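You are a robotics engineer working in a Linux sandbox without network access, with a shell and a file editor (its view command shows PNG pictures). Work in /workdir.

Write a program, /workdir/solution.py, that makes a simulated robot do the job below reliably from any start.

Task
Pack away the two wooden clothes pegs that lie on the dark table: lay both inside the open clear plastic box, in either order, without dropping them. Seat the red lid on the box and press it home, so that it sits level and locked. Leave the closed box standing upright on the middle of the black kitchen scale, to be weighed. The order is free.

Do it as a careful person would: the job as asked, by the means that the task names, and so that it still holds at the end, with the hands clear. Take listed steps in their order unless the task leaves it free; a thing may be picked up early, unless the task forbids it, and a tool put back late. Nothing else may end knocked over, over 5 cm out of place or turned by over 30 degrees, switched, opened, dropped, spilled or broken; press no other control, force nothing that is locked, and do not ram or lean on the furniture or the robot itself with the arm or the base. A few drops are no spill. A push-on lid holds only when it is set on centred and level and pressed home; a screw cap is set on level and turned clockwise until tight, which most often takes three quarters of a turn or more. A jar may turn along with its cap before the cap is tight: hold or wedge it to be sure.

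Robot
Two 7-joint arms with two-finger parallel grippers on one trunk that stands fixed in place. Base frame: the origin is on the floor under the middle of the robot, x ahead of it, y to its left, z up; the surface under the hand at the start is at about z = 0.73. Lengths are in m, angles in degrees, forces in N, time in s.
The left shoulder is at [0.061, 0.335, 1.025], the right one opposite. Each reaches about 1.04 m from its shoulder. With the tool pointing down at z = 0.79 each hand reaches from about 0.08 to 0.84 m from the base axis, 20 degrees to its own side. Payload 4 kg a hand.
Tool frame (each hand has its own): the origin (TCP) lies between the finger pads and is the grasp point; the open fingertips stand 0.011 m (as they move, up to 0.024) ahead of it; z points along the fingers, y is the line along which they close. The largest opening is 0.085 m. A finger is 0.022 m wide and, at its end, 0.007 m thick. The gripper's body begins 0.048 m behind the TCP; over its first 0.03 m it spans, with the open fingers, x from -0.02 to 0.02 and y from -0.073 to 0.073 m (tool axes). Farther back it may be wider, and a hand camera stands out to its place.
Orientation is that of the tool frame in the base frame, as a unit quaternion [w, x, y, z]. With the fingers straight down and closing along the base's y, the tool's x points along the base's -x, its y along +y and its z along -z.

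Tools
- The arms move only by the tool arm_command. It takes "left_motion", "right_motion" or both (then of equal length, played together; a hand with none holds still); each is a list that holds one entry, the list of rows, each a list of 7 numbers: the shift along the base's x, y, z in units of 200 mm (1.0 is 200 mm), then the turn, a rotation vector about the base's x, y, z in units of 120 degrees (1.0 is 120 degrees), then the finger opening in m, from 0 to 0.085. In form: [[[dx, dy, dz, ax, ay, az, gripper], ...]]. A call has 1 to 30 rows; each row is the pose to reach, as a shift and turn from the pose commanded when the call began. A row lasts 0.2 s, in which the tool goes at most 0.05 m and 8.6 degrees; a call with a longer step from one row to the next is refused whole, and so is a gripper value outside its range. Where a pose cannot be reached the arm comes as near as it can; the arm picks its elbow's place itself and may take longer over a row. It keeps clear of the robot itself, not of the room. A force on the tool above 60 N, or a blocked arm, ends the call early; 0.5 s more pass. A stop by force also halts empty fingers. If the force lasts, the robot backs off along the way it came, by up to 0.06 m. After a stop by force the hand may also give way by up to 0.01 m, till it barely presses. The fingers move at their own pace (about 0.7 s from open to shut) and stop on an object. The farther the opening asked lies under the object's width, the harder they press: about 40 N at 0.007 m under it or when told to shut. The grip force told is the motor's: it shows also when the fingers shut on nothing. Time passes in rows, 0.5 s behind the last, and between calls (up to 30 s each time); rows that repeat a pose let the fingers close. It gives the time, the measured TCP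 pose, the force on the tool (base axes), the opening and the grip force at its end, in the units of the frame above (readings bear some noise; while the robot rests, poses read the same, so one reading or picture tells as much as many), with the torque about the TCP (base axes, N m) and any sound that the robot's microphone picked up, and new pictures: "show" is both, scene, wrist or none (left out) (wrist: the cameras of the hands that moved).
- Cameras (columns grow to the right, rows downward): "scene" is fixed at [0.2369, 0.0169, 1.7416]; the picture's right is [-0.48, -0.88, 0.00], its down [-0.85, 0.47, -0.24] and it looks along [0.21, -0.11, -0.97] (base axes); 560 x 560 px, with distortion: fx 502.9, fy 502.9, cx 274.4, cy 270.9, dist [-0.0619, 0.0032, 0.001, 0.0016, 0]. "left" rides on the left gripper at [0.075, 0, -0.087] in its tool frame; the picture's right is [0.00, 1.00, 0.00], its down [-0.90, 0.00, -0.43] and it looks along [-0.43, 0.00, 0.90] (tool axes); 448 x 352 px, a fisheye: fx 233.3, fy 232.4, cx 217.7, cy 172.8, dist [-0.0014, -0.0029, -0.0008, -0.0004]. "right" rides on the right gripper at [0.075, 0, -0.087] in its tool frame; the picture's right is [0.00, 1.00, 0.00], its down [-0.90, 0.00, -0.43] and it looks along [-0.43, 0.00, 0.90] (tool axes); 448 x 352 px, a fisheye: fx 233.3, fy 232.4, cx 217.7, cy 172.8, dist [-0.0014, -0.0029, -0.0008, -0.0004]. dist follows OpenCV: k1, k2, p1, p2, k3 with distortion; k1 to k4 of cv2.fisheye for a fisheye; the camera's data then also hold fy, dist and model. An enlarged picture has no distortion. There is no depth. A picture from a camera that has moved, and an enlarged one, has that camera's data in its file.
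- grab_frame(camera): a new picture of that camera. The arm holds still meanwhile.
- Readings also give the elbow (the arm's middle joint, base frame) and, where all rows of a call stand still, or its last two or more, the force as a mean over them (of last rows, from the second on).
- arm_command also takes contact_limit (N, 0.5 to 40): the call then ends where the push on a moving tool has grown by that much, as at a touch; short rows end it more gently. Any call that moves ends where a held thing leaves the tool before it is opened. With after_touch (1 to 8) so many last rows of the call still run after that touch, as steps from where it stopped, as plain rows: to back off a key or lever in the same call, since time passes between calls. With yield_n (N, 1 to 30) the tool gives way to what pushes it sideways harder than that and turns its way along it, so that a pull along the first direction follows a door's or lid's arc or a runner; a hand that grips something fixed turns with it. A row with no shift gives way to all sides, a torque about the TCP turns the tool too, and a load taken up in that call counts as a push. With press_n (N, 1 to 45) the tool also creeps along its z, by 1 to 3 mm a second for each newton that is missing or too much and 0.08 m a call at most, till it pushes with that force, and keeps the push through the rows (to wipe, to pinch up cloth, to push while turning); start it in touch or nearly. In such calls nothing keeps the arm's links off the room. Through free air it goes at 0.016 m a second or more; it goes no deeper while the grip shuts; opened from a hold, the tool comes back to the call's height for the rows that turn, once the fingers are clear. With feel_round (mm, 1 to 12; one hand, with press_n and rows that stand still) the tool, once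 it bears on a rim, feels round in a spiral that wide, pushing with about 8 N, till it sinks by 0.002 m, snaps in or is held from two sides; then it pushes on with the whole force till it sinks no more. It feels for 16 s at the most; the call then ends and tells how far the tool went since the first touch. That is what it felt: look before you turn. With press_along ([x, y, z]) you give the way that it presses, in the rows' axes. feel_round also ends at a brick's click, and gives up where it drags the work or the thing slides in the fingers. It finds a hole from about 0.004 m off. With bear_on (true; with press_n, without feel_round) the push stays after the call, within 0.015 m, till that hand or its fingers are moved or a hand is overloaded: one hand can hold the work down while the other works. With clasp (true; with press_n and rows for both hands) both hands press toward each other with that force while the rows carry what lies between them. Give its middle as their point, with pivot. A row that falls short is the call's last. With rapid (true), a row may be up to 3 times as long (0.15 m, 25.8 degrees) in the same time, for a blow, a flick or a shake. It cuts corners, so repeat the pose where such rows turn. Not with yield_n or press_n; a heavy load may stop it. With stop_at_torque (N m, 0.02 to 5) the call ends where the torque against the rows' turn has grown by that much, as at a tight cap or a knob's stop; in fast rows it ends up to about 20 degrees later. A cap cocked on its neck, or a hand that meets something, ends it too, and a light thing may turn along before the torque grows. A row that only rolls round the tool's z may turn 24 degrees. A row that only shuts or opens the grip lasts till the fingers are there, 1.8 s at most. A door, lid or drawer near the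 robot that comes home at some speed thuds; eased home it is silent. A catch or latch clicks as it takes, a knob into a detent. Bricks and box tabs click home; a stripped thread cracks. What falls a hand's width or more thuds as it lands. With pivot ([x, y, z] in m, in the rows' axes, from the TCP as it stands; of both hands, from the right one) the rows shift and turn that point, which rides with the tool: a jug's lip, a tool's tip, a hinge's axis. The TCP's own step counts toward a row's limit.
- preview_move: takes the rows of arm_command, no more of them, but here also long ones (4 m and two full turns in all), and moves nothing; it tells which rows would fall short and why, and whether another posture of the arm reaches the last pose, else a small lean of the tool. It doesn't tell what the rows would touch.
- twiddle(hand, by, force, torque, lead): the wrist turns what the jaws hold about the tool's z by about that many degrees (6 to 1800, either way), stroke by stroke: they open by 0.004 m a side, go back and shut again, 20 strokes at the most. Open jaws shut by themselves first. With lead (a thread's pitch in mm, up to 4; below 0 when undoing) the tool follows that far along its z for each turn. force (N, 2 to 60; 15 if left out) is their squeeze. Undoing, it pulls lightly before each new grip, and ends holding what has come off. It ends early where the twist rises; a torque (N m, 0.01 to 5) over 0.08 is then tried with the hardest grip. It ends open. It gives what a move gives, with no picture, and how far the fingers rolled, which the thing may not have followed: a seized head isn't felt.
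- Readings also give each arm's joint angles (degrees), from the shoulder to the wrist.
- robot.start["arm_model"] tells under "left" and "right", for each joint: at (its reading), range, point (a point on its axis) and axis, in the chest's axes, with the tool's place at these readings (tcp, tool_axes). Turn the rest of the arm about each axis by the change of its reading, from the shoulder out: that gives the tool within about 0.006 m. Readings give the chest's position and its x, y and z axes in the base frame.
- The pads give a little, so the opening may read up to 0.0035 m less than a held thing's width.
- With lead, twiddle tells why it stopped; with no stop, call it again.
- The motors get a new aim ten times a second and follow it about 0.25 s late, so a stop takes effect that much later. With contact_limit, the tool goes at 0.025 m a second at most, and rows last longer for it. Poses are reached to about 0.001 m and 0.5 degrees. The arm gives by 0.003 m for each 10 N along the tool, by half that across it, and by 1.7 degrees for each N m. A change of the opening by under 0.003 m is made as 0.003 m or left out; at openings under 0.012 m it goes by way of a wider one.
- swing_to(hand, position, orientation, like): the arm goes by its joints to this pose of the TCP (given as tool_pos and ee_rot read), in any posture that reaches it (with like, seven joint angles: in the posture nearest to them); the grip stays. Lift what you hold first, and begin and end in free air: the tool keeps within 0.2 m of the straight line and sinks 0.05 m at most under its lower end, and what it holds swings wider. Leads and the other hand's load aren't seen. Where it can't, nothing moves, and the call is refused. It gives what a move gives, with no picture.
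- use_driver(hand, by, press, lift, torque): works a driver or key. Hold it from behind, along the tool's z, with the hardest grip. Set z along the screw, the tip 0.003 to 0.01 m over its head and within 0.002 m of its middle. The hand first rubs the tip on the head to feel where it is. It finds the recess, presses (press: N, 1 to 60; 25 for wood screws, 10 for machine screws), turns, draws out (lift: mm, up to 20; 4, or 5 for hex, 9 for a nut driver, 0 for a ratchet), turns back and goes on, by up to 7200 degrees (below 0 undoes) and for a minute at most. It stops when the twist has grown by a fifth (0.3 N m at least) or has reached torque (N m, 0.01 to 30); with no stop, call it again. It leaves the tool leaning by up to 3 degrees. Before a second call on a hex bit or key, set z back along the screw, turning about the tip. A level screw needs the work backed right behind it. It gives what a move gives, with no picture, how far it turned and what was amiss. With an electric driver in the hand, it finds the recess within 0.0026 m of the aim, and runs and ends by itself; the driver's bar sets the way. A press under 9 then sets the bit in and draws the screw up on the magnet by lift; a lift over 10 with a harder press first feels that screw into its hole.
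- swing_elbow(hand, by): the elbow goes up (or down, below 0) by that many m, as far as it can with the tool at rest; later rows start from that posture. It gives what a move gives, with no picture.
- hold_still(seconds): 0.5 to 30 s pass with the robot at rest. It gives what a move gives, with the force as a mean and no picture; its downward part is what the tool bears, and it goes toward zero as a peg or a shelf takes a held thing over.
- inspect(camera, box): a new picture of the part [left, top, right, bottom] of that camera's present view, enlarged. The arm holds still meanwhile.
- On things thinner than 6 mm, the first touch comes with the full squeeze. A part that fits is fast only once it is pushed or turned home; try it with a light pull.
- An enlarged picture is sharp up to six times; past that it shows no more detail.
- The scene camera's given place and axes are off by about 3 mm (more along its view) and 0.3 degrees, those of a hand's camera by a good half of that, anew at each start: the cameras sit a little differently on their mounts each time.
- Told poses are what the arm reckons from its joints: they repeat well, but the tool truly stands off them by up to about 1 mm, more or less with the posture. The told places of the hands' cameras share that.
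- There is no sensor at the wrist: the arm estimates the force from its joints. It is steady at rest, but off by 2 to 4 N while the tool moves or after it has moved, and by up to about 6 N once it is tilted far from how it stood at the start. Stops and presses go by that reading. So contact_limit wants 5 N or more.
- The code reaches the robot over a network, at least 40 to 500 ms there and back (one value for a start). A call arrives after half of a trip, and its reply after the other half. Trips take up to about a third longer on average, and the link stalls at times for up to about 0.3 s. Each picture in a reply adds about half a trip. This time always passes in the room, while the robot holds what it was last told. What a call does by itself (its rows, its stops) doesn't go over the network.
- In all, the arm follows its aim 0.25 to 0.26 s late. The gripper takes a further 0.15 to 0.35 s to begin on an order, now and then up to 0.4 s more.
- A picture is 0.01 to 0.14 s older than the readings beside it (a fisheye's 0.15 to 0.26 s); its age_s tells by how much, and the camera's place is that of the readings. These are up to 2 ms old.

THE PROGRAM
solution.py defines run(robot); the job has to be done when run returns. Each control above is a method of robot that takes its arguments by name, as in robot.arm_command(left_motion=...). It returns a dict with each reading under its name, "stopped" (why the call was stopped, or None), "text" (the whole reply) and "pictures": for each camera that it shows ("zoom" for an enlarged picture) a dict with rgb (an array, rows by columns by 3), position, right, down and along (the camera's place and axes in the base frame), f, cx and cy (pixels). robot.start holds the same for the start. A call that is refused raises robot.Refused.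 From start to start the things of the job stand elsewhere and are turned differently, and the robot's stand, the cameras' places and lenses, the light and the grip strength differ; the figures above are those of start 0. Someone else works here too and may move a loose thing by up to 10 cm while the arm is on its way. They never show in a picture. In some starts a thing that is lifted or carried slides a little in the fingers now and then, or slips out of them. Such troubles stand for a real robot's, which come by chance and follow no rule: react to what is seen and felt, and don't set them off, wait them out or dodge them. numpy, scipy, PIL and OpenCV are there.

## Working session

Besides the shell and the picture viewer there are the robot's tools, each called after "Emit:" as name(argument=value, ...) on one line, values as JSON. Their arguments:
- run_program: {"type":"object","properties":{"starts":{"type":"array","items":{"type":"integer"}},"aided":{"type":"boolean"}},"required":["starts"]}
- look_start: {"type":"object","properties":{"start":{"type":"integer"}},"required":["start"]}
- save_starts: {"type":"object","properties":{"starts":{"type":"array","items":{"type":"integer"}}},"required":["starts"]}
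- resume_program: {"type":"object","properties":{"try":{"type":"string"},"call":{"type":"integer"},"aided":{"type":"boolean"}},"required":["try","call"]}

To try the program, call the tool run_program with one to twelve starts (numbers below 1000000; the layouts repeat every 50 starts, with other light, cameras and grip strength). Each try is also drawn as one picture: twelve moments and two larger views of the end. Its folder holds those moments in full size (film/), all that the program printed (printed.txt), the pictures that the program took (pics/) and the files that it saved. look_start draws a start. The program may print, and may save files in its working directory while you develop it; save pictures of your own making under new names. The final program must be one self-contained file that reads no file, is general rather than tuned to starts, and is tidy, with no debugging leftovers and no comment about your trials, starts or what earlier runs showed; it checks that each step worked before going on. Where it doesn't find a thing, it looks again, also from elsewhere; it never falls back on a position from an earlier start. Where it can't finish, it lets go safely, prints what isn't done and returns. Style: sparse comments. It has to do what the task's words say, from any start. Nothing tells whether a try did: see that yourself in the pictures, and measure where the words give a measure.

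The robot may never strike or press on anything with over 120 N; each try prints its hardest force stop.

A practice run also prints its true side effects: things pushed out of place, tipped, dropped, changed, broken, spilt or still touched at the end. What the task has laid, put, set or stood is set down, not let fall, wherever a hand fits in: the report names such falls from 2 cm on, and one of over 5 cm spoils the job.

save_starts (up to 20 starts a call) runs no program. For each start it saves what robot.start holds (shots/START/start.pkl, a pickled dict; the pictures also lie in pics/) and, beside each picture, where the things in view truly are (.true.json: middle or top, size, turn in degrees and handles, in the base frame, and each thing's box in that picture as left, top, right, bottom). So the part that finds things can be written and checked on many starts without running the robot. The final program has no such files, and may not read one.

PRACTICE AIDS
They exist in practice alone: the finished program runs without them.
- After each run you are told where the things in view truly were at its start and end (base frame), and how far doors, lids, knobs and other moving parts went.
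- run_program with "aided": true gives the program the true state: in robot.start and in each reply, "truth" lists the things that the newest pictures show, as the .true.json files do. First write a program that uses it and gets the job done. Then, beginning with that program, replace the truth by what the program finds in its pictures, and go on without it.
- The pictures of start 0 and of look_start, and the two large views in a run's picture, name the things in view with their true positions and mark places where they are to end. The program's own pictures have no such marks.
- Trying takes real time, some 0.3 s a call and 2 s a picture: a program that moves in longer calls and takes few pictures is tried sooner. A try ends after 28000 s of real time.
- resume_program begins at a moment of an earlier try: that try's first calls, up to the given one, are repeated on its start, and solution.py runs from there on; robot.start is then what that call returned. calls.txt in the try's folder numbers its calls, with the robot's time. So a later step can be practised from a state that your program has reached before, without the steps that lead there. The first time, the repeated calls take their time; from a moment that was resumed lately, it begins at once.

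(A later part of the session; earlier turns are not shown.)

```bash
cd /workdir/dev && cat job.py
```

```text
PEG_COUNT = 2
PEG_SLANT = 48
PEG_SPOTS = (-0.018, 0.018)
LID_SEAT = 0.052
LID_AJAR = 0.0045
HOVER = 0.11
SURE = 0.6
CENTRED = 0.015
MAX_STEPS = 40
MAX_SETBACKS = 12

# hold is the hand's pose in the thing's frame, goal is where the thing is to go.
Plan = namedtuple("Plan", "cost arm hold opening goal direct", defaults=(None, False))


def facing(thing, former):
    """Of a symmetric thing's two poses, the one nearer to its former pose."""
    flipped = abs(wrap(yaw_of(thing) - yaw_of(former))) > 90
    return thing._replace(rot=thing.rot * turn(180 * flipped))


def best(things):
    return max(things, key=lambda thing: thing.quality)


def hand_points(opening):
    """Points on the fingers, their links, the camera and the wrist, in the tool frame."""
    half, tip = opening / 2, finger_reach(opening)
    slices = [(tip - 0.004, 0.011, half + 0.007), (0, 0.011, half + 0.013), (-0.02, 0.015, half + 0.027),
              (-0.04, 0.02, 0.05 + 0.55 * half), (-0.06, 0.02, 0.06 + 0.3 * half), (-0.08, 0.02, 0.065)]
    points = [(a * x, b * y, z) for z, x, y in slices for a in (-1, 1) for b in (-1, -0.75, 0.75, 1)]
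    points += [(x, y, z) for x in (0.035, 0.055, 0.075, 0.095) for y in (-0.017, 0.017) for z in (-0.075, -0.1)]
    points += [turn(a).apply([0.045, 0, -z]) for a in range(0, 360, 45) for z in (0.11, 0.15, 0.2, 0.25)]
    return np.array(points)


def sweep(shape, thing, plan):
    """Points of the hand and of its load, at the grasp and at stages of the way to the goal."""
    points = to_world(plan.hold, hand_points(plan.opening))
    if plan.goal is None:
        return to_world(thing, points)[None]
    points = np.vstack([points, outline(shape[0])[0]])
    spin = (plan.goal.rot * thing.rot.inv()).as_rotvec()
    return np.array([to_world(Pose(thing.pos + share * (plan.goal.pos - thing.pos) + 0.04 * (0 < share < 1) * UP,
                                   Rotation.from_rotvec(share * spin) * thing.rot), points)
                     for share in (0, 0.1, 0.2, 0.35, 0.5, 0.65, 0.8, 1)])


def rim_hold(shape, outward, flip, pitch):
    """The hand astride the rim of the box or the lid, leaning with the box's tapered wall."""
    inset, height, lean = (0.0025, BOX_HEIGHT, 6.5) if shape is BOX else (0.0057, 0.0375, 0)
    half = shape[0].half[outward % 180 // 90]
    return Pose(turn(outward).apply([half - inset, 0, height]), turn(outward) * turn(lean, "y") * hand_turn(flip, pitch))


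def peg_hold(flip=0, skew=0, pitch=0, shift=0.0):
    """The hand on a peg, with the lowest corner of the pads just off the table; a skew of 90 takes it by its ends."""
    sin, cos = np.sin(np.radians(pitch)), np.cos(np.radians(pitch))
    reach = finger_reach(PEG_LENGTH if skew == 90 else 0.012)
    back, height = (reach - 0.011) * sin, 0.002 + reach * cos + 0.011 * sin + 0.004 * sin ** 8
    return Pose([shift, 0, 0] + turn(flip + skew).apply([-back, 0, height]), hand_turn(flip + skew, pitch))


def packing_pose(arm, box, spot):
    """The hand that lays a peg slantwise on the box's floor, the one way its links fit within the rim."""
    return min((compose(compose(box, Pose([spot, 0, 0.005], turn(PEG_SLANT + flip))), peg_hold()) for flip in (0, 180)),
               key=arm.strain)


def beside(seat, hold):
    """Where the lid waits, so that the hand's camera has both it and the box in view."""
    return compose(seat, Pose([0, -0.108 * np.sign(hold.pos[1]), 0.022], turn(0)))


def hooking(seat, hold):
    """Hand poses that dip one long side of the lid behind the rim and nudge the box into line as it hinges down."""
    side = np.sign(hold.pos[1])
    hinge, way = np.array([0, 0.046 * side, 0]), []
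    for out, height, tilt in ((0.005, 0.014, 22), (0.005, LID_AJAR, 22), (-0.002, LID_AJAR, 22),
                              (-0.008, LID_AJAR, 6), (-0.012, LID_AJAR, 0)):
        rot = turn(-tilt * side, "x")
        way.append(compose(compose(seat, Pose(hinge + [0, out * side, height] - rot.apply(hinge), rot)), hold))
    return way


def close_up(shape):
    """The edges that stay crisp from nearby."""
    return BOX[:1] if shape is BOX else shape


def sight(view, shape, thing):
    """The pose of a thing that should be about where it was."""
    if shape is PEG:
        pegs = [peg for peg in find_pegs(view, thing.pos, (0.08, 0.08), thing.pos[2], 0.0008) if peg.quality > 0.2]
        found = min(pegs, key=lambda peg: gap(peg.pos, thing.pos), default=None)
    else:
        found = search([view], shape, thing.pos[2], thing, 0.025)
        found = best(fit([view], close_up(shape), guess, rise=0.01, lean=0.1) for guess in (thing, found))
        found = found if found.quality > 0.55 else None
    if found is None or gap(found.pos, thing.pos) > 0.03:
        raise Setback("a thing is not where it was")
    return facing(found, thing)


def sight_level(view, shape, thing):
    """As sight, but level unless the picture clearly says otherwise."""
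    found = sight(view, shape, thing)
    if shape is PEG:
        return found
    level = fit([view], close_up(shape), Pose(found.pos, turn(yaw_of(found))), (0.005, 0.003, 0.003), rise=0.01)
    return found if tilt_of(found) > 3 and found.quality > level.quality + 0.1 else level


def sight_resting(view, shape, thing):
    """As sight_level, but at its known height unless the picture clearly says otherwise."""
    found = sight_level(view, shape, thing)
    resting = tilt_of(found) < 1 and abs(found.pos[2] - thing.pos[2]) < 0.007
    return found._replace(pos=at_height(found.pos, thing.pos[2])) if resting else found


class Job:
    def __init__(self, robot):
        self.robot = robot
        self.arms = [Arm(robot, "left", 1), Arm(robot, "right", -1)]
        self.scene_shift = np.zeros(3)
        self.scene = self.clutter = self.scale = self.box = self.lid = self.lid_home = None
        self.pegs, self.tried = [], []
        self.brought = self.packed = 0
        self.load_side, self.counted = np.zeros(3), True
        self.calibrated = self.covered = self.askew = self.locked = False

    # Seeing

    def outlooks(self):
        """Views of the table: first with the hands parked, then from above its parts."""
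        for arm in self.arms:
            arm.park()
        self.scene = View(self.robot.grab_frame(camera="scene")["pictures"]["scene"])
        self.scene.eye += self.scene_shift
        yield self.scene
        for arm, (x, pitch) in product(self.arms, ((0.35, 0), (0.52, 15), (0.72, 30))):
            arm.grip = OPEN
            self.call(arm, Pose(np.array([x, 0.17 * arm.side - 0.04, TABLE + 0.27]), hand_turn(0, pitch)))
            yield arm.view()

    def survey(self):
        """Finds the things anew, looking from further places as long as one is missing."""
        views = []
        for view in self.outlooks():
            views.append(view)
            missing = self.take_stock(views)
            if not missing:
                return
        raise Setback(f"{missing} is not in sight")

    def take_stock(self, views):
        """Updates where the things are, and names the first one that is needed and missing."""
        scale = search(views, SCALE, near=self.scale)
        if scale.quality < (0.42 if self.scale else SURE):
            return "the scale"
        self.scale = facing(scale, self.scale or scale)
        self.lid = best(self.locate(views, LID, floor) for floor in [TABLE] + [TABLE + LID_SEAT] * bool(self.lid_home))
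        if self.lid.quality < SURE:
            return "the lid"
        self.covered = self.lid.pos[2] > TABLE + 0.04
        if self.covered:
            self.box = raised(self.lid, -LID_SEAT)
            return None
        self.locked = self.askew = False
        self.box = self.locate(views, BOX, TABLE)
        if self.box.quality < SURE:
            return "the box"
        self.pegs = [peg for peg in distinct([peg for view in views for peg in self.pegs_in(view)], 0.025)
                     if peg.quality > 0.35 and not covers(self.box, BOX, peg.pos, -0.008)
                     and not covers(self.lid, LID, peg.pos, 0.005)]
        return "a peg" if self.counted and self.packed < PEG_COUNT and not self.pegs else None

    def locate(self, views, shape, floor):
        """A shape at a height over the table, or as high over the scale."""
        high = search(views, shape, floor + SCALE_HEIGHT, self.pan())
        if high.quality > SURE and covers(self.scale, SCALE, high.pos):
            return high
        low = search(views, shape, floor)
        return high if covers(self.scale, SCALE, low.pos) else low

    def pegs_in(self, view):
        high = find_pegs(view, self.scale.pos, (0.15, 0.15), TABLE + SCALE_HEIGHT)
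        return ([peg for peg in find_pegs(view) if not covers(self.scale, SCALE, peg.pos)]
                + [peg for peg in high if covers(self.scale, SCALE, peg.pos)])

    def look_down_on(self, thing, arm, twist=None):
        ahead = bearing(thing.pos - arm.shoulder)
        yaw = ahead + (twist or wrap(yaw_of(thing) + 90 - ahead, 180))
        arm.grip = OPEN
        self.call(arm, Pose(at_height(thing.pos, TRAVEL) - turn(yaw).apply([0.03, 0, 0]), hand_turn(yaw)))
        return arm.view()

    def known(self):
        return [(self.scale, SCALE), (self.box, BOX), (self.lid, LID)] + [(peg, PEG) for peg in self.pegs]

    def look_around(self, thing):
        """Maps what stands near a thing, from three sides."""
        arm, views = self.nearest_arm(thing), [self.scene]
        ahead, pitch = bearing(thing.pos - arm.shoulder), np.clip(100 * (gap(thing.pos, arm.shoulder) - 0.6), 0, 40)
        arm.grip = OPEN
        for forward, aside in ((-0.03, 0.09), (0.05, -0.02), (-0.03, -0.13)):
            way = turn(ahead).apply([forward - 0.26 * np.tan(np.radians(pitch)), aside * arm.side, 0.26])
            self.call(arm, Pose(at_height(thing.pos, TABLE) + way, hand_turn(ahead, pitch)))
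            views.append(arm.view())
        self.clutter = Clutter(views, self.known())

    # Planning

    def pan(self):
        return compose(self.scale, Pose([PAN_AHEAD, 0, SCALE_HEIGHT], turn(0)))

    def centred(self):
        return gap(self.box.pos, self.pan().pos) < CENTRED

    def nearest_arm(self, thing):
        return min(self.arms, key=lambda arm: gap(arm.shoulder, thing.pos))

    def packers(self):
        return [arm for arm in self.arms
                if all(np.isfinite(arm.strain(packing_pose(arm, self.box, spot))) for spot in PEG_SPOTS)]

    def clash(self, shape, thing, stages):
        """How badly the points of a sweep reach into the other things."""
        depths = [0.008 - self.clutter.room(stages)]
        for other, other_shape in self.known() if shape is PEG else []:
            local = (stages - other.pos) @ other.rot.as_matrix()
            sideways = (other_shape[0].half - np.abs(local[..., :2])).min(-1)
            if gap(other.pos, thing.pos) > 0.02 or other_shape is not PEG:
                depths.append(np.minimum(sideways, other_shape[0].profile[-1][1] - local[..., 2]))
        return 4 * np.sum((np.maximum(np.max(depths, -1) + 0.012, 0) / 0.012) ** 2)

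    def cheapest(self, plans, shape, thing):
        """The best plan, counting what it runs into and how often that grasp was made at this place."""
        chosen, least = None, np.inf
        for plan in sorted(plans, key=lambda p: p.cost):
            if plan.cost >= least:
                break
            pose = compose(thing, plan.hold)
            repeats = sum(gap(pose.pos, old.pos) < 0.015 and abs(wrap(yaw_of(pose) - yaw_of(old))) < 10
                          for old in self.tried)
            cost = plan.cost + repeats + self.clash(shape, thing, sweep(shape, thing, plan))
            if cost < least:
                chosen, least = plan, cost
        if chosen is None:
            raise Setback("no hand reaches there")
        self.tried.append(compose(thing, chosen.hold))
        return chosen

    def rim_plans(self, shape, thing, goal, yaws, sides):
        """Ways to carry the box or the lid by its rim to a goal, or to the goal turned by one of the yaws."""
        pitches = (0, 10, 20, 30, 45) if shape is BOX else (0, 10)
        for arm, outward, flip, pitch, yaw in product(self.arms, sides, (-90, 90), pitches, yaws):
            hold = rim_hold(shape, outward, flip, pitch)
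            end = Pose(goal.pos, goal.rot * turn(yaw))
            cost = arm.strain(compose(thing, hold)) + arm.strain(compose(end, hold)) + pitch / 10
            cost += (outward % 180 == 0) + (yaw % 180 > 0) + abs(wrap(yaw_of(end) - yaw_of(thing))) / 180
            yield Plan(cost, arm, hold, 0.038, end)

    def seating_plans(self):
        for plan in self.rim_plans(LID, self.lid, raised(self.box, LID_SEAT), (0, 180), (90, 270)):
            waiting = beside(plan.goal, plan.hold)
            strain = plan.arm.strain(compose(waiting, plan.hold)) + plan.arm.strain(hooking(plan.goal, plan.hold)[0])
            yield plan._replace(cost=plan.cost + strain + 6 * gap(waiting.pos, self.lid.pos))

    def peg_plans(self, peg):
        """Upright grasps across the peg's middle go straight to the box; the others fetch it nearer first."""
        packers = self.packers()
        grips = list(product((0, -15, 15, -30, 30, -45, 45, -60, 60), (0, -0.02, 0.02))) + [(90, 0)]
        for arm, flip, (skew, shift), pitch in product(self.arms, (0, 180), grips, range(0, 66, 5)):
            hold = peg_hold(flip, skew, pitch, shift)
            direct = pitch <= 10 and abs(skew) < 20 and not shift and arm in packers
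            cost = arm.strain(compose(peg, hold)) + pitch / 20 + (pitch / 55) ** 8 + 50 * abs(shift) + 2 * (not direct)
            cost += 2 + pitch / 15 if skew == 90 else abs(skew) / 25 + (skew / 55) ** 8
            for room, care in ((0.04, 0), (0.024, 0.5)):
                yield Plan(cost + care, arm, hold, min(room + abs(skew) * 0.0007, OPEN), direct=direct)

    def relay_plans(self, arm, peg, hold):
        """Free places on the table from which the peg can go into the box with an upright hand."""
        packers = self.packers()
        for x, y in product(np.arange(0.44, 0.78, 0.04), np.arange(-0.32, 0.3, 0.04)):
            spot = np.array([x, y, TABLE])
            goal = Pose(spot, turn(bearing(spot - arm.shoulder) - bearing(peg.pos - arm.shoulder)) * peg.rot)
            free = not any(covers(thing, shape, spot, 0.07) for thing, shape in self.known())
            if free and any(0.35 < gap(spot, packer.shoulder) < 0.68 for packer in packers):
                cost = 4 * gap(spot, peg.pos) + 40 * max(0, 0.12 - self.clutter.room(spot))
                yield Plan(cost + arm.strain(compose(goal, hold)), arm, hold, arm.width + 0.02, goal)

    # Handling

    def call(self, arm, pose):
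        """Brings one hand to a pose, with the other one out of its way."""
        for other in self.arms:
            if other is not arm:
                other.park()
        arm.travel(pose)

    def take(self, plan, shape, thing):
        """Grips a thing, looking at it again at each stage of the way down."""
        arm = plan.arm
        arm.grip = plan.opening
        self.call(arm, raised(compose(thing, plan.hold), HOVER))
        thing = sight_resting(arm.view(), shape, thing)
        arm.creep(raised(compose(thing, plan.hold), 0.035))
        thing = sight_resting(arm.view(), shape, thing)
        pose = compose(thing, plan.hold)
        if gap(pose.pos, arm.pose.pos) > 0.004:
            arm.creep(raised(pose, 0.035))
        if shape is LID:
            if abs(arm.touch_down(raised(pose, -0.002))) > 0.006:
                raise Setback("the fingers did not come down in the lid's recess")
            arm.rise(0.0015)
        else:
            arm.creep(pose, 0.003)
        if gap(sight_resting(arm.view(), shape, thing).pos, thing.pos) > 0.008:
            raise Setback("a thing has moved from under the hand")
        arm.grab()
        return thing

    def recover(self):
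        """Puts back what a hand still holds, and lifts the hands."""
        self.counted = not self.brought
        for arm in self.arms:
            with suppress(Setback, self.robot.Refused):
                if arm.taken_at:
                    arm.rise(0.02)
                    height = TABLE + 0.14 if gap(arm.pose.pos, arm.taken_at.pos) > 0.02 else TABLE
                    arm.travel(raised(arm.taken_at, 0.03), height)
                    arm.touch_down(arm.taken_at)
            with suppress(Setback, self.robot.Refused):
                if arm.taken_at:
                    arm.let_go()
                elif arm.pose.pos[2] < TRAVEL:
                    arm.rise(0.05)

    # The steps

    def calibrate(self):
        """Finds how the cameras truly sit, from looks at the scale with each hand turned both ways."""
        solutions = []
        for arm in self.arms:
            slopes, errors = [], []
            for twist in (-70, 70):
                seen = sight_level(self.look_down_on(self.scale, arm, twist), SCALE, self.scale)
                slopes.append(np.c_[arm.pose.rot.as_matrix(), -np.eye(3, 2)])
                errors.append(self.scale.pos - seen.pos)
            solutions.append(np.linalg.lstsq(np.vstack(slopes), np.concatenate(errors), rcond=None)[0])
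        camera_shifts, scale_shifts = np.hsplit(np.array(solutions), [3])
        if gap(*scale_shifts) > 0.005:
            raise Setback("the hands see the scale in different places")
        for arm, shift in zip(self.arms, camera_shifts):
            arm.camera_shift += np.clip(shift, -0.009, 0.009)
        self.scale = self.scale._replace(pos=self.scale.pos + at_height(scale_shifts.mean(0), 0))
        self.scene_shift += self.scale.pos - search([self.scene], SCALE, near=self.scale, radius=0.02).pos
        self.calibrated = True

    def place_box(self):
        shape, thing, goal = (LID, self.lid, raised(self.pan(), LID_SEAT)) if self.covered else (BOX, self.box, self.pan())
        self.look_around(thing)
        plan = self.cheapest(self.rim_plans(shape, thing, goal, range(0, 360, 90), range(0, 360, 90)), shape, thing)
        arm, over = plan.arm, raised(plan.goal, 0.02)
        self.take(plan, shape, thing)
        pose = compose(over, plan.hold)
        arm.move(Pose(at_height(arm.pose.pos, pose.pos[2]), arm.pose.rot), pose, step=0.02)
        pose = compose(plan.goal, relative(sight_resting(arm.view(), shape, over), arm.pose))
        arm.move(raised(pose, 0.012), step=0.01)
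        if arm.touch_down(pose) > 0.009:
            raise Setback("the box came down on something")
        arm.let_go()
        self.counted = not self.brought

    def pack_peg(self):
        self.look_around(self.pegs[0])
        plan = self.cheapest(self.peg_plans(self.pegs[0]), PEG, self.pegs[0])
        arm, peg = plan.arm, self.take(plan, PEG, self.pegs[0])
        if not plan.direct:
            return self.relay_peg(self.cheapest(self.relay_plans(arm, peg, plan.hold), PEG, peg))
        self.brought += 1
        spot = min(PEG_SPOTS, key=lambda x: self.box.rot.apply([x, 0, 0]) @ self.load_side)
        arm.travel(raised(packing_pose(arm, self.box, spot), 0.075), TABLE + 0.15)
        self.box = sight_resting(arm.view(), BOX, self.box)
        pose = packing_pose(arm, self.box, spot)
        arm.move(raised(pose, 0.068), step=0.01)
        if arm.touch_down(pose) > 0.014:
            raise Setback("the peg did not reach the box's floor")
        arm.let_go(0.005)
        self.count_pegs(arm)

    def relay_peg(self, plan):
        arm, pose = plan.arm, compose(plan.goal, plan.hold)
        arm.move(raised(arm.pose, 0.04), raised(pose, 0.04), step=0.02)
        if arm.touch_down(pose) > 0.008:
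            raise Setback("the peg came down on something")
        arm.let_go()

    def count_pegs(self, arm=None):
        view = self.look_down_on(self.box, arm or self.nearest_arm(self.box))
        load, self.load_side = box_load(view, sight_resting(view, BOX, self.box))
        self.packed, self.counted = min(PEG_COUNT, self.brought, int(load + 0.65)), True

    def seat_lid(self):
        self.look_around(self.lid)
        plan = self.cheapest(self.seating_plans(), LID, self.lid)
        arm, lid = plan.arm, self.take(plan, LID, self.lid)
        self.lid_home = self.lid_home or lid
        for hand in self.arms:
            hand.heard_snap = False
        waiting = beside(plan.goal, plan.hold)
        pose = compose(waiting, plan.hold)
        arm.move(Pose(at_height(arm.pose.pos, pose.pos[2]), arm.pose.rot), pose, step=0.02)
        view = arm.view()
        hold = relative(sight(view, LID, waiting), arm.pose)
        seat = facing(raised(sight_level(view, BOX, self.box), LID_SEAT), plan.goal)
        over = raised(seat, 0.022)
        arm.move(compose(over, hold), step=0.02)
        slid = relative(sight(arm.view(), LID, over), arm.pose)
        if np.linalg.norm(slid.pos - hold.pos) > 0.002 or (slid.rot * hold.rot.inv()).magnitude() > 0.03:
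            hold = slid
        middle = Pose(at_height(self.pan().pos, seat.pos[2]), seat.rot)
        arm.move(*hooking(seat, hold), raised(compose(middle, hold), LID_AJAR), step=0.002)
        # A lid that has caught on the rim would be levered out of the fingers by lowering it.
        if tilt_of(sight(arm.view(), LID, raised(middle, LID_AJAR))) < 2.5:
            arm.touch_down(compose(middle, hold))
        arm.let_go(0.012)

    def press_lid(self):
        arm = self.nearest_arm(self.lid)
        lid = sight_resting(self.look_down_on(self.lid, arm), LID, self.lid)
        if tilt_of(lid) < 8:
            pose = Pose(at_height(lid.pos, self.lid.pos[2] + 0.037), arm.pose.rot)
            arm.grip = 0.0
            arm.move(raised(pose, 0.03))
            if gap(sight(arm.view(), LID, lid).pos, lid.pos) > 0.008:
                raise Setback("a thing has moved from under the hand")
            seated = arm.touch_down(pose) < 0.0025
            for force in (20, 35):
                if seated and not self.locked:
                    arm.command([arm.pose] * 12, press_n=force)
                    self.locked = self.snapped()
            arm.rise(0.06)
        self.askew = not self.locked
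        if self.askew:
            raise Setback("the lid is not home")

    def snapped(self):
        return any(arm.heard_snap for arm in self.arms)

    def remove_lid(self):
        """Takes off a lid that is not home; if the box comes along, it was locked after all."""
        plan = self.cheapest(self.rim_plans(LID, self.lid, self.lid_home, (0, 180), (90, 270)), LID, self.lid)
        arm, pose = plan.arm, compose(plan.goal, plan.hold)
        self.take(plan, LID, self.lid)
        self.askew = not self.snapped()
        if self.askew:
            arm.travel(raised(pose, 0.07), arm.pose.pos[2] + 0.025)
            self.locked = arm.touch_down(pose) > 0.04
        arm.let_go()

    def next_step(self):
        if not self.calibrated:
            return self.calibrate
        if self.covered and not self.locked:
            return self.remove_lid if self.askew else self.press_lid
        if not self.centred():
            return self.place_box
        if self.covered:
            return None
        if not self.counted:
            return self.count_pegs
        return self.pack_peg if self.packed < PEG_COUNT else self.seat_lid

    def finish(self):
        setbacks = 0
        for _ in range(MAX_STEPS):
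            try:
                self.survey()
                step = self.next_step()
                if step is None:
                    return True
                step()
            except (Setback, self.robot.Refused) as trouble:
                print(f"Setback: {trouble}")
                self.recover()
                setbacks += 1
                if setbacks == MAX_SETBACKS:
                    break
        for arm in self.arms:
            with suppress(Setback, self.robot.Refused):
                arm.park()
        return False

    def left_to_do(self):
        parts = {f"packing {PEG_COUNT - self.packed} of the pegs": self.packed == PEG_COUNT,
                 "locking the lid": self.locked,
                 "standing the box on the middle of the scale": self.box is not None and self.centred()}
        return ", ".join(part for part, done in parts.items() if not done) or "the final check"


def run(robot):
    job = Job(robot)
    print("Done." if job.finish() else f"Not done: {job.left_to_do()}.")
```

```bash
cd /workdir/dev && cat vision.py motion.py
```

```text
"""Puts two clothes pegs into the clear box, closes it and leaves it on the scale."""
from collections import namedtuple
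from contextlib import suppress
from itertools import product

import cv2
import numpy as np
from scipy.ndimage import distance_transform_edt
from scipy.spatial.transform import Rotation

TABLE = 0.73
UP = np.array([0.0, 0.0, 1.0])
WORK_MIDDLE = np.array([0.66, -0.04, TABLE])
WORK_HALF = (0.5, 0.62)

SCALE_HEIGHT = 0.018
PAN_AHEAD = 0.018
BOX_HEIGHT = 0.061
PEG_LENGTH = 0.072
PEG_AREA = 0.00085

Pose = namedtuple("Pose", "pos rot")
Found = namedtuple("Found", "pos rot quality")
# An edge runs round a rounded rectangle; profile lists its (inset, height) corners,
# and sign is 1 where the channel is higher inside, -1 outside, 0 either way.
Edge = namedtuple("Edge", "half radius profile channel sign ahead count")

BOX = [Edge((0.081, 0.045), 0.026, [(0, 0.059), (0, 0.061)], "light", 1, 0, 120),
       Edge((0.0759, 0.0398), 0.021, [(0, 0.060)], "light", -1, 0, 90)]
LID = [Edge((0.0843, 0.0487), 0.030, [(0.001, 0), (0, 0.0137), (0.0002, 0.017)], "red", 1, 0, 120)]
PEG = [Edge((0.036, 0.008), 0.001, [(0, 0.010)], "wood", 1, 0, 12)]
SCALE = [Edge((0.110, 0.085), 0.020, [(0, 0.018)], "light", 0, 0, 70),
         Edge((0.110, 0.085), 0.020, [(0, 0.018)], "warm", -1, 0, 50),
         Edge((0.0125, 0.0305), 0.001, [(0, 0.018)], "light", 1, -0.086, 60),
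         Edge((0.0035, 0.0205), 0.002, [(0, 0.018)], "light", 1, 0.090, 24)]


def unit(v):
    return v / (np.linalg.norm(v, axis=-1, keepdims=True) + 1e-12)


def turn(degrees, axis="z"):
    return Rotation.from_euler(axis, degrees, degrees=True)


def wrap(degrees, period=360.0):
    return (degrees + period / 2) % period - period / 2


def bearing(v):
    return float(np.degrees(np.arctan2(v[1], v[0])))


def yaw_of(thing):
    return bearing(thing.rot.apply([1, 0, 0]))


def tilt_of(thing):
    return float(np.degrees(np.arccos(np.clip(thing.rot.apply(UP)[2], -1, 1))))


def gap(a, b):
    return float(np.hypot(a[0] - b[0], a[1] - b[1]))


def at_height(pos, z):
    return np.array([pos[0], pos[1], z])


def to_world(pose, local):
    return pose.pos + pose.rot.apply(local)


def to_local(pose, world):
    return pose.rot.inv().apply(np.asarray(world) - pose.pos)


def compose(outer, inner):
    return Pose(to_world(outer, inner.pos), outer.rot * inner.rot)


def relative(outer, pose):
    return Pose(to_local(outer, pose.pos), outer.rot.inv() * pose.rot)


def raised(pose, by):
    return Pose(pose.pos + by * UP, pose.rot)


class View:
    """A picture with its camera model, and the fingers that stand in it."""

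    def __init__(self, picture, tool=None, opening=0.0):
        self.picture = picture
        self.rgb = np.asarray(picture["rgb"], np.float32)
        self.eye = np.array(picture["position"], float)
        self.axes = np.array([picture["right"], picture["down"], picture["along"]], float)
        self.f = picture["f"]
        self.tool, self.opening = tool, opening

    def project(self, points):
        p = self.picture
        x, y, z = np.moveaxis((np.asarray(points) - self.eye) @ self.axes.T, -1, 0)
        k = p.get("dist")
        if p.get("model") == "fisheye":
            r = np.hypot(x, y) + 1e-12
            t = np.arctan2(r, z)
            s = np.minimum(t, 1.3) ** 2
            gain = t * (1 + s * (k[0] + s * (k[1] + s * (k[2] + s * k[3])))) / r
            a, b = x * gain, y * gain
        else:
            a, b = (np.clip(c / np.maximum(z, 1e-3), -3, 3) for c in (x, y))
            if k is not None and len(k) >= 5:
                s = np.minimum(a * a + b * b, 2.0)
                gain = 1 + s * (k[0] + s * (k[1] + s * k[4]))
                a, b = (a * gain + 2 * k[2] * a * b + k[3] * (s + 2 * a * a),
                        b * gain + k[2] * (s + 2 * b * b) + 2 * k[3] * a * b)
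        return np.stack([p["cx"] + self.f * a, p["cy"] + p.get("fy", self.f) * b], -1)

    def sees(self, points):
        points = np.asarray(points, float)
        pixel = self.project(points)
        rows, cols = self.rgb.shape[:2]
        ok = np.all((pixel > 2) & (pixel < [cols - 3, rows - 3]), -1)
        ok &= unit(points - self.eye) @ self.axes[2] > 0.53
        return ok if self.tool is None else ok & ~self.behind_fingers(points)

    def behind_fingers(self, points):
        eye = to_local(self.tool, self.eye)
        ray = (points - self.eye) @ self.tool.rot.as_matrix()
        inner, tip = self.opening / 2 - 0.003, finger_reach(self.opening)
        hidden = np.zeros(points.shape[:-1], bool)
        for x in (0.021, 0.0135, 0.006, 0.0, -0.006, -0.012):
            t = (x - eye[0]) / np.minimum(ray[..., 0], -1e-9)
            y, back = np.abs(eye[1] + t * ray[..., 1]), tip - eye[2] - t * ray[..., 2]
            pad = (x < 0.02) & (back > -0.002) & (y > inner) & (y < inner + 0.014 + 0.35 * back)
            link = (back > 0.035) & (y < 0.08) & ((y > inner) | (back > tip + 0.058))
            hidden |= (t < 1) & (pad | link)
        return hidden

    def sample(self, image, pixels):
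        pixels = pixels.astype(np.float32)
        return cv2.remap(image, pixels[..., 0], pixels[..., 1], cv2.INTER_LINEAR,
                         borderMode=cv2.BORDER_REPLICATE)

    def plan(self, middle, half, z, cell):
        """The picture laid on a level plane: rows run along x, columns along y."""
        xs, ys = (middle[i] + np.arange(-half[i], half[i], cell) for i in (0, 1))
        grid = np.stack(np.broadcast_arrays(xs[:, None], ys[None], z), -1)
        blur = 0.4 * cell * self.f / np.linalg.norm(at_height(middle, z) - self.eye)
        image = cv2.GaussianBlur(self.rgb, (0, 0), max(blur, 0.3))
        return grid, self.sample(image, self.project(grid)), self.sees(grid)


def finger_reach(opening):
    return float(np.interp(opening, [0, 0.02, 0.04, 0.06, 0.085], [0.0238, 0.0237, 0.022, 0.0185, 0.011]))


def disc(size):
    return cv2.getStructuringElement(cv2.MORPH_ELLIPSE, (int(size) | 1,) * 2)


def channel(rgb, name):
    r, g, b = np.moveaxis(rgb, -1, 0)
    if name == "red":
        return np.maximum(r - 1.35 * g, 0)
    if name == "wood":
        return np.maximum(np.minimum(r - 1.2 * b, 2.5 * (g - 1.05 * b)), 0)
    if name == "warm":
        return 150 * (r - b) / (r + b + 20)
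    return (g + b) / 2


def outline(edge):
    """Evenly spread points and outward normals of an edge, in its thing's frame."""
    angles = np.radians([q * 90 + a for q in range(4) for a in np.linspace(0, 90, 10)] + [360])
    corners = np.array([s for s in ((1, 1), (-1, 1), (-1, -1), (1, -1)) for _ in range(10)] + [(1, 1)])
    points = corners * (np.array(edge.half) - edge.radius) + edge.radius * np.c_[np.cos(angles), np.sin(angles)]
    way = np.r_[0, np.cumsum(np.linalg.norm(np.diff(points, axis=0), axis=1))]
    stops = (np.arange(edge.count) + 0.5) / edge.count * way[-1]
    x, y, a = (np.interp(stops, way, v) for v in (points[:, 0], points[:, 1], angles))
    return np.c_[x + edge.ahead, y, 0 * x], np.c_[np.cos(a), np.sin(a), 0 * a]


def edge_offsets(view, edge, pose, span):
    """For each visible point of an edge: where it is, its sideways direction, how far off it is seen."""
    base, normal = outline(edge)
    options = np.array([base - inset * normal + z * UP for inset, z in edge.profile])
    ray = options - to_local(pose, view.eye)
    outermost = np.argmax(np.arctan2((ray * normal).sum(-1), np.abs(ray[..., 2])), 0)
    points = to_world(pose, options[outermost, np.arange(len(base))])
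    along = pose.rot.apply(np.cross(UP, normal)) * np.sign(-ray[0, 0, 2])
    across = unit(np.cross(points - view.eye, along))
    seen = view.sees(points + 0.002 * across) & view.sees(points - 0.002 * across)
    points, across, along = points[seen], across[seen], along[seen]
    if not len(points):
        return points, across, np.zeros(0), np.zeros(0, bool)
    pixel = np.linalg.norm(points - view.eye, axis=1).mean() / view.f
    steps = np.linspace(-1, 1, 41) * max(span, 3 * pixel)
    step = steps[1] - steps[0]
    lines = points[:, None] + steps[:, None] * across[:, None]
    width = max(0.8 * pixel, step, 0.0004)
    image = channel(cv2.GaussianBlur(view.rgb, (0, 0), width / pixel), edge.channel)
    strips = [view.sample(image, view.project(lines + s * 1.5 * width * along[:, None])) for s in (-1, 0, 1)]
    fall = -np.gradient(sum(strips) / 3, axis=1) * 3 * width / step
    fall = fall * edge.sign if edge.sign else np.abs(fall)
    merit = (fall - np.abs(strips[2] - strips[0])) * np.exp(-(steps / steps[-1]) ** 2)
    peak = (fall[:, 1:-1] >= fall[:, :-2]) & (fall[:, 1:-1] > fall[:, 2:])
    i, j = np.arange(len(points)), 1 + np.argmax(np.where(peak, merit[:, 1:-1], -1e3), 1)
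    a, b, c = fall[i, j - 1], fall[i, j], fall[i, j + 1]
    offset = steps[j] + step * np.clip(0.5 * (a - c) / np.minimum(a - 2 * b + c, -1e-6), -1, 1)
    return points, across, offset, peak[i, j - 1] & (merit[i, j] > np.maximum(3.0, 0.4 * b))


def fit(views, shape, pose, spans=(0.010, 0.006, 0.003, 0.003), rise=1e-5, lean=1e-4):
    """Pulls a shape's edges onto the pictures. rise (m) and lean (rad) say how far it may leave its plane."""
    first = pose
    stiff = np.diag(1 / np.array([1, 1, rise, lean, lean, 10.0]) ** 2)
    quality = 0.0
    for span in spans:
        parts = [edge_offsets(view, edge, pose, span) for view in views for edge in shape]
        points, across, offset, strong = (np.concatenate(p) for p in zip(*parts))
        if strong.sum() < 12:
            return Found(pose.pos, pose.rot, 0.0)
        slope = np.c_[across, np.cross(points - pose.pos, across)]
        gone = np.r_[pose.pos - first.pos, (pose.rot * first.rot.inv()).as_rotvec()]
        change = np.zeros(6)
        for scale in span * np.array([1, 0.5, 0.3, 0.2, 0.15]):
            weight = strong / (1 + ((offset - slope @ change) / scale) ** 2) ** 2 / (0.3 * span) ** 2
            change = np.linalg.solve((slope.T * weight) @ slope + stiff, (slope.T * weight) @ offset - stiff @ gone)
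        pose = Pose(pose.pos + change[:3], Rotation.from_rotvec(change[3:]) * pose.rot)
        pixel = min(np.linalg.norm(pose.pos - view.eye) / view.f for view in views)
        hits = strong & (np.abs(offset - slope @ change) < 0.0007 + 0.5 * pixel)
        quality = hits.sum() / max(len(points), 0.6 * sum(edge.count for edge in shape))
    return Found(pose.pos, pose.rot, float(quality))


def candidates(views, shape, middle, half, floor, count=4, cell=0.0025):
    """Level poses at which the pictures' gradients run like the shape's edges."""
    reach = int(np.hypot(*shape[0].half) / cell) + 2
    half = np.array(half) + reach * cell
    z = floor + np.mean([height for _, height in shape[0].profile])
    fields, cover = [0] * len(shape), 0
    for view in views:
        grid, rgb, seen = view.plan(middle, half, z, cell)
        seen = cv2.erode(seen.astype(np.uint8), np.ones((3, 3)))
        cover = cover + seen
        for n, edge in enumerate(shape):
            fine, broad = (cv2.GaussianBlur(channel(rgb, edge.channel), (0, 0), blur) for blur in (1.0, 5.0))
            dx, dy = np.gradient(fine - broad)
            fall = -(dx + 1j * dy)
            way = fall / (np.abs(fall) + 1e-6)
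            fields[n] = fields[n] + np.array([way, way * way]) * seen * np.abs(fall) / (np.abs(fall) + 1.5)
    fields = [f / np.sqrt(np.maximum(cover, 1)) for f in fields]
    fields = [np.array([f[0].real, f[0].imag, f[1].real, f[1].imag], np.float32) for f in fields]
    rows, cols = grid.shape[0] - 2 * reach, grid.shape[1] - 2 * reach
    symmetric = not any(edge.ahead for edge in shape)
    best, best_yaw = -1e9, 0
    for yaw in range(0, 180 if symmetric else 360, 4):
        score = 0
        for edge, field in zip(shape, fields):
            points, normals = (turn(yaw).apply(v[::3]) for v in outline(edge))
            for (i, j), (c, s, _) in zip(np.rint(points[:, :2] / cell).astype(int) + reach, normals):
                mix = np.float32([edge.sign * c, edge.sign * s, c * c - s * s, 2 * c * s])
                patch = field[:, i:i + rows:2, j:j + cols:2]
                score = score + np.einsum("k,kij->ij", mix * (0.5 if edge.sign else 1), patch)
        best_yaw, best = np.where(score > best, yaw, best_yaw), np.maximum(score, best)
    poses = []
    for _ in range(count):
        i, j = np.unravel_index(np.argmax(best), best.shape)
        poses.append(Pose(at_height(grid[2 * i + reach, 2 * j + reach], floor), turn(best_yaw[i, j])))
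        best[max(i - 4, 0):i + 5, max(j - 4, 0):j + 5] = -1e9
    return poses


def red_share(views, pose, z):
    """How much of the area within a box-sized rim looks red."""
    spots = to_world(pose, [(x, y, z) for x in np.linspace(-0.065, 0.065, 9) for y in np.linspace(-0.04, 0.04, 7)])
    colours = np.concatenate([v.sample(v.rgb, v.project(spots[None]))[0][v.sees(spots)] for v in views])
    return float(np.mean(is_red(colours))) if len(colours) else 0.0


def is_red(rgb):
    r, g, b = np.moveaxis(rgb, -1, 0)
    return (r > 1.5 * g + 15) & (r - g > 2.2 * (g - b))


def search(views, shape, floor=TABLE, near=None, radius=0.13):
    """The best level fit of a shape, near a pose or anywhere on the table."""
    if near is None:
        poses = candidates(views, shape, WORK_MIDDLE, WORK_HALF, floor)
    else:
        poses = [Pose(at_height(near.pos, floor), turn(yaw_of(near)))]
        poses += candidates(views, shape, near.pos, (radius, radius), floor)
    fits = [fit([view], shape, pose) for pose in poses for view in views
            if shape is SCALE or (red_share(views, pose, shape[0].profile[-1][1]) > 0.4) == (shape is LID)]
    return max(fits, key=lambda found: found.quality, default=Found(*poses[0], 0.0))


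def find_pegs(view, middle=WORK_MIDDLE, half=WORK_HALF, floor=TABLE, cell=0.0015):
    """Wood-coloured bars of a peg's size, the likeliest first."""
    grid, rgb, seen = view.plan(middle, half, floor + 0.006, cell)
    r, g, b = np.moveaxis(rgb, -1, 0)
    wood = channel(rgb, "wood")
    wood = cv2.morphologyEx(cv2.GaussianBlur(wood, (0, 0), 0.0007 / cell), cv2.MORPH_CLOSE, disc(0.008 / cell))
    wood = cv2.morphologyEx(wood, cv2.MORPH_TOPHAT, disc(0.03 / cell)) * seen
    pegs = []
    for level in (14, 20, 28, 40, 55):
        count, labels, stats, _ = cv2.connectedComponentsWithStats((wood > level).astype(np.uint8))
        for n in np.flatnonzero(np.abs(stats[:, 4] * cell ** 2 - 0.0011) < 0.0008):
            blob = labels == n
            points = grid[blob]
            axis = np.linalg.svd(points - points.mean(0), full_matrices=False)[2][0]
            frame = Pose(points.mean(0), turn(bearing(axis)))
            low, high = np.percentile(to_local(frame, points), [0.2, 99.8], axis=0)
            length, width = (high - low)[:2] + cell
            peak = np.percentile(wood[blob], 85)
            red, green, blue = rgb[blob & (r - b >= np.median((r - b)[blob]))].mean(0)
            hue = (green - blue) / max(red - blue, 1)
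            misfit = [(length - PEG_LENGTH) / 0.014, (width - 0.015) / 0.009, (hue - 0.55) / 0.22,
                      (level / peak - 0.4) / 0.4, max(0, 45 - peak) / 25]
            pegs.append(Found(at_height(to_world(frame, (low + high) / 2), floor), frame.rot,
                              float(np.exp(-np.sum(np.square(misfit))))))
    return distinct(pegs)


def distinct(things, apart=0.02):
    kept = []
    for thing in sorted(things, key=lambda t: -t.quality):
        if thing.quality > 0.05 and all(gap(thing.pos, other.pos) > apart for other in kept):
            kept.append(thing)
    return kept


def box_load(view, box, cell=0.001):
    """How many pegs' worth of wood shows on the box's floor, and toward which side it lies."""
    grid, rgb, seen = view.plan(box.pos, (0.08, 0.08), box.pos[2] + 0.012, cell)
    points, wood = grid[seen], channel(rgb, "wood")[seen]
    inside = np.all(np.abs(to_local(box, points)[:, :2]) < (0.07, 0.036), 1)
    points = points[inside & (wood > max(18, 0.4 * np.percentile(wood[inside], 98)))]
    return len(points) * cell ** 2 / PEG_AREA, unit((points - box.pos).sum(0))


def covers(thing, shape, pos, margin=0.0):
    local = (pos - thing.pos) @ thing.rot.as_matrix()
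    return np.all(np.abs(local[..., :2]) < np.array(shape[0].half) + margin, -1)


class Clutter:
    """Where other things stand on the table: the places that look light from every side, unlike glare."""
    CELL = 0.003

    def __init__(self, views, known):
        contrast = np.inf
        for view in views:
            self.grid, rgb, seen = view.plan(WORK_MIDDLE, WORK_HALF, TABLE + 0.01, self.CELL)
            light = rgb[..., 1:].max(-1)
            usual = np.percentile(light[seen], 35)
            table = cv2.medianBlur(np.where(seen, light, usual).astype(np.uint8), int(0.2 / self.CELL) | 1)
            light = cv2.morphologyEx(light, cv2.MORPH_CLOSE, disc(0.03 / self.CELL)) / np.clip(table, 1, 1.4 * usual)
            for (thing, shape), share in product(known, (0, 1)):
                drop = thing.pos[2] + share * shape[0].profile[-1][1] - view.eye[2]
                ray = self.grid - view.eye
                seen &= ~covers(thing, shape, view.eye + ray * drop / ray[..., 2:], 0.01)
            contrast = np.minimum(contrast, np.where(seen, light, np.inf))
        contrast = np.nan_to_num(contrast, posinf=0)
        blobs = cv2.morphologyEx((contrast > 1.35).astype(np.uint8), cv2.MORPH_OPEN, disc(0.012 / self.CELL))
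        labels = cv2.connectedComponents(blobs)[1]
        taken = blobs * np.isin(labels, labels[contrast > 1.8])
        flat = cv2.morphologyEx(taken, cv2.MORPH_OPEN, disc(0.11 / self.CELL))
        tall = taken > cv2.dilate(flat, disc(0.06 / self.CELL))
        self.rooms = [distance_transform_edt(~area, self.CELL) - distance_transform_edt(area, self.CELL)
                      for area in (taken > 0, tall)]

    def room(self, points):
        """How far points keep off the things; broad ones are taken to be flat, the others to be tall."""
        cells = np.rint((points - self.grid[0, 0])[..., :2] / self.CELL).astype(int)
        i, j = np.moveaxis(np.clip(cells, 0, np.array(self.grid.shape[:2]) - 1), -1, 0)
        height = points[..., 2] - TABLE
        return np.minimum(*(np.maximum(room[i, j], height - top) for room, top in zip(self.rooms, (0.02, 0.17))))


OPEN = 0.085
HAND_LENGTH = 0.31
ARM_SPAN = (0.27, 0.726)
TRAVEL = TABLE + 0.2
EASY_POSTURE = [0, 10, 0, 105, 0, 70, 0]


class Setback(Exception):
    """A step did not work out."""


def hand_turn(yaw, pitch=0.0, roll=0.0):
    """Fingers down and camera toward yaw; pitch leans the fingers toward the camera's side."""
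    return Rotation.from_euler("ZYX", [yaw, -pitch, 180 + roll], degrees=True)


class Arm:
    def __init__(self, robot, name, side):
        self.robot, self.name, self.side = robot, name, side
        self.shoulder = np.array([0.061, 0.335 * side, 1.025])
        self.rest = Pose(np.array([0.35, 0.04 + 0.47 * side, 1.05]), hand_turn(0))
        self.reply = robot.start
        self.grip = min(self.width, OPEN)
        self.camera_shift = np.zeros(3)
        self.taken_at = None
        self.heard_snap = False

    def read(self, what):
        return np.array(self.reply[f"{self.name}_{what}"], float)

    @property
    def pose(self):
        return Pose(self.read("tool_pos"), Rotation.from_quat(np.roll(self.read("ee_rot"), -1)))

    @property
    def width(self):
        return float(self.read("width"))

    def view(self):
        self.reply = self.robot.hold_still(seconds=0.5)
        view = View(self.robot.grab_frame(camera=self.name)["pictures"][self.name], self.pose, self.width)
        view.eye += self.pose.rot.apply(self.camera_shift)
        return view

    def wrist(self, pose):
        return to_world(pose, [0, 0, -HAND_LENGTH]) - self.shoulder

    def strain(self, pose):
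        """How awkward a pose is for this arm; infinite where it is out of reach."""
        wrist = self.wrist(pose)
        span, twist = np.linalg.norm(wrist), abs(wrap(yaw_of(pose) - bearing(wrist)))
        if not ARM_SPAN[0] < span < ARM_SPAN[1] or twist > 135 or wrist[0] < 0.15:
            return np.inf
        across = max(0, -self.side * pose.pos[1] - 0.05)
        stretch = np.interp(span, [ARM_SPAN[0], 0.35, 0.68, 0.708, ARM_SPAN[1]], [0.8, 0, 0, 0.7, 6])
        return (twist / 135) ** 2 + stretch + across / 0.08

    def within_reach(self, pose):
        wrist = self.wrist(pose)
        excess = np.hypot(*wrist[:2]) - np.sqrt((ARM_SPAN[1] + 0.002) ** 2 - wrist[2] ** 2)
        return Pose(pose.pos - max(excess, 0) * unit(at_height(wrist, 0)), pose.rot)

    def path(self, poses, step):
        """Closely spaced poses, turning the way that keeps the last joint within its range."""
        def numbers(pose, wound=0.0):
            yaw, pitch, roll = pose.rot.as_euler("ZYX", degrees=True)
            middle = bearing(self.wrist(pose)) + wound
            return np.r_[pose.pos, middle + wrap(yaw - middle), -pitch, wrap(roll - 180)]

        stops = [numbers(self.pose, -0.4 * self.side * self.read("joint angles")[6])] + [numbers(p) for p in poses]
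        path = []
        for a, b in zip(stops, stops[1:]):
            count = max(np.linalg.norm((b - a)[:3]) / step, np.abs(b - a)[3:].sum() / min(7.5, 1000 * step))
            path += [Pose(v[:3], hand_turn(*v[3:])) for v in np.linspace(a, b, int(count) + 2)[1:]]
        return path

    def command(self, poses, **options):
        start = self.pose
        rows = [np.r_[(pose.pos - start.pos) / 0.2, (pose.rot * start.rot.inv()).as_rotvec(degrees=True) / 120,
                      self.grip].tolist() for pose in poses]
        self.reply = self.robot.arm_command(**{f"{self.name}_motion": [rows]}, **options)
        self.heard_snap |= any(line.startswith("heard") and ("snap" in line or "click" in line)
                               for line in self.reply["text"].splitlines())
        if self.taken_at and self.width < 0.003:
            self.taken_at = None
            raise Setback(f"the {self.name} hand is empty")
        return self.reply["stopped"]

    def move(self, *poses, step=0.04, **options):
        """Goes through the poses. With a contact limit it tells whether a touch ended the move."""
        path = self.path(poses, step)
        while path:
            part, path = path[:22], path[22:]
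            stopped = self.command(part, **options)
            if stopped and "contact_limit" in options:
                return True
            if stopped or np.linalg.norm(self.pose.pos - part[-1].pos) > 0.008:
                raise Setback(stopped or f"the {self.name} hand fell short of its aim")
        return False

    def feel(self, pose, step, limit):
        """Goes slowly toward a pose and tells whether something is in the way; a touch counts once it repeats."""
        for _ in range(6):
            before = self.pose.pos
            if not self.move(pose, step=step, contact_limit=limit):
                return False
            if (self.pose.pos - before) @ unit(pose.pos - before) < 0.0007:
                break
            step = min(step, 0.0015)
        return True

    def creep(self, pose, step=0.005):
        if self.feel(pose, step, 8) and np.linalg.norm(self.pose.pos - pose.pos) > 0.002:
            raise Setback(f"the {self.name} hand met something")

    def touch_down(self, pose):
        """Lowers the hand until it bears on something; tells how far above the pose that was."""
        early = self.pose.pos[2] > pose.pos[2] + 0.014 and self.feel(raised(pose, 0.008), 0.003, 6)
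        if not early and not self.feel(raised(pose, -0.01), 0.0012, 5):
            raise Setback(f"the {self.name} hand found nothing to bear on")
        return self.pose.pos[2] - pose.pos[2]

    def grab(self):
        self.grip, self.taken_at = 0.0, self.pose
        self.command([self.pose] * 3)

    def let_go(self, clearance=0.02):
        self.grip, self.taken_at = float(np.clip(self.width + clearance, 0.016, OPEN)), None
        self.command([raised(self.pose, 0.0015)] * 3)
        self.rise(0.07)

    def rise(self, by):
        self.command(self.path([self.within_reach(raised(self.pose, by))], 0.02))

    def travel(self, pose, height=TRAVEL):
        """Up, across and down."""
        ends = [raised(end, max(0, height - end.pos[2])) for end in (self.pose, pose)]
        self.move(*map(self.within_reach, ends + [pose]))

    def park(self):
        if np.linalg.norm(self.pose.pos - self.rest.pos) > 0.02:
            self.travel(self.rest)
        if np.abs(self.read("joint angles") - EASY_POSTURE).max() > 55:
            with suppress(self.robot.Refused):
                self.reply = self.robot.swing_to(hand=self.name, position=self.rest.pos.tolist(), like=EASY_POSTURE,
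                                                 orientation=np.roll(self.rest.rot.as_quat(), 1).tolist())
```

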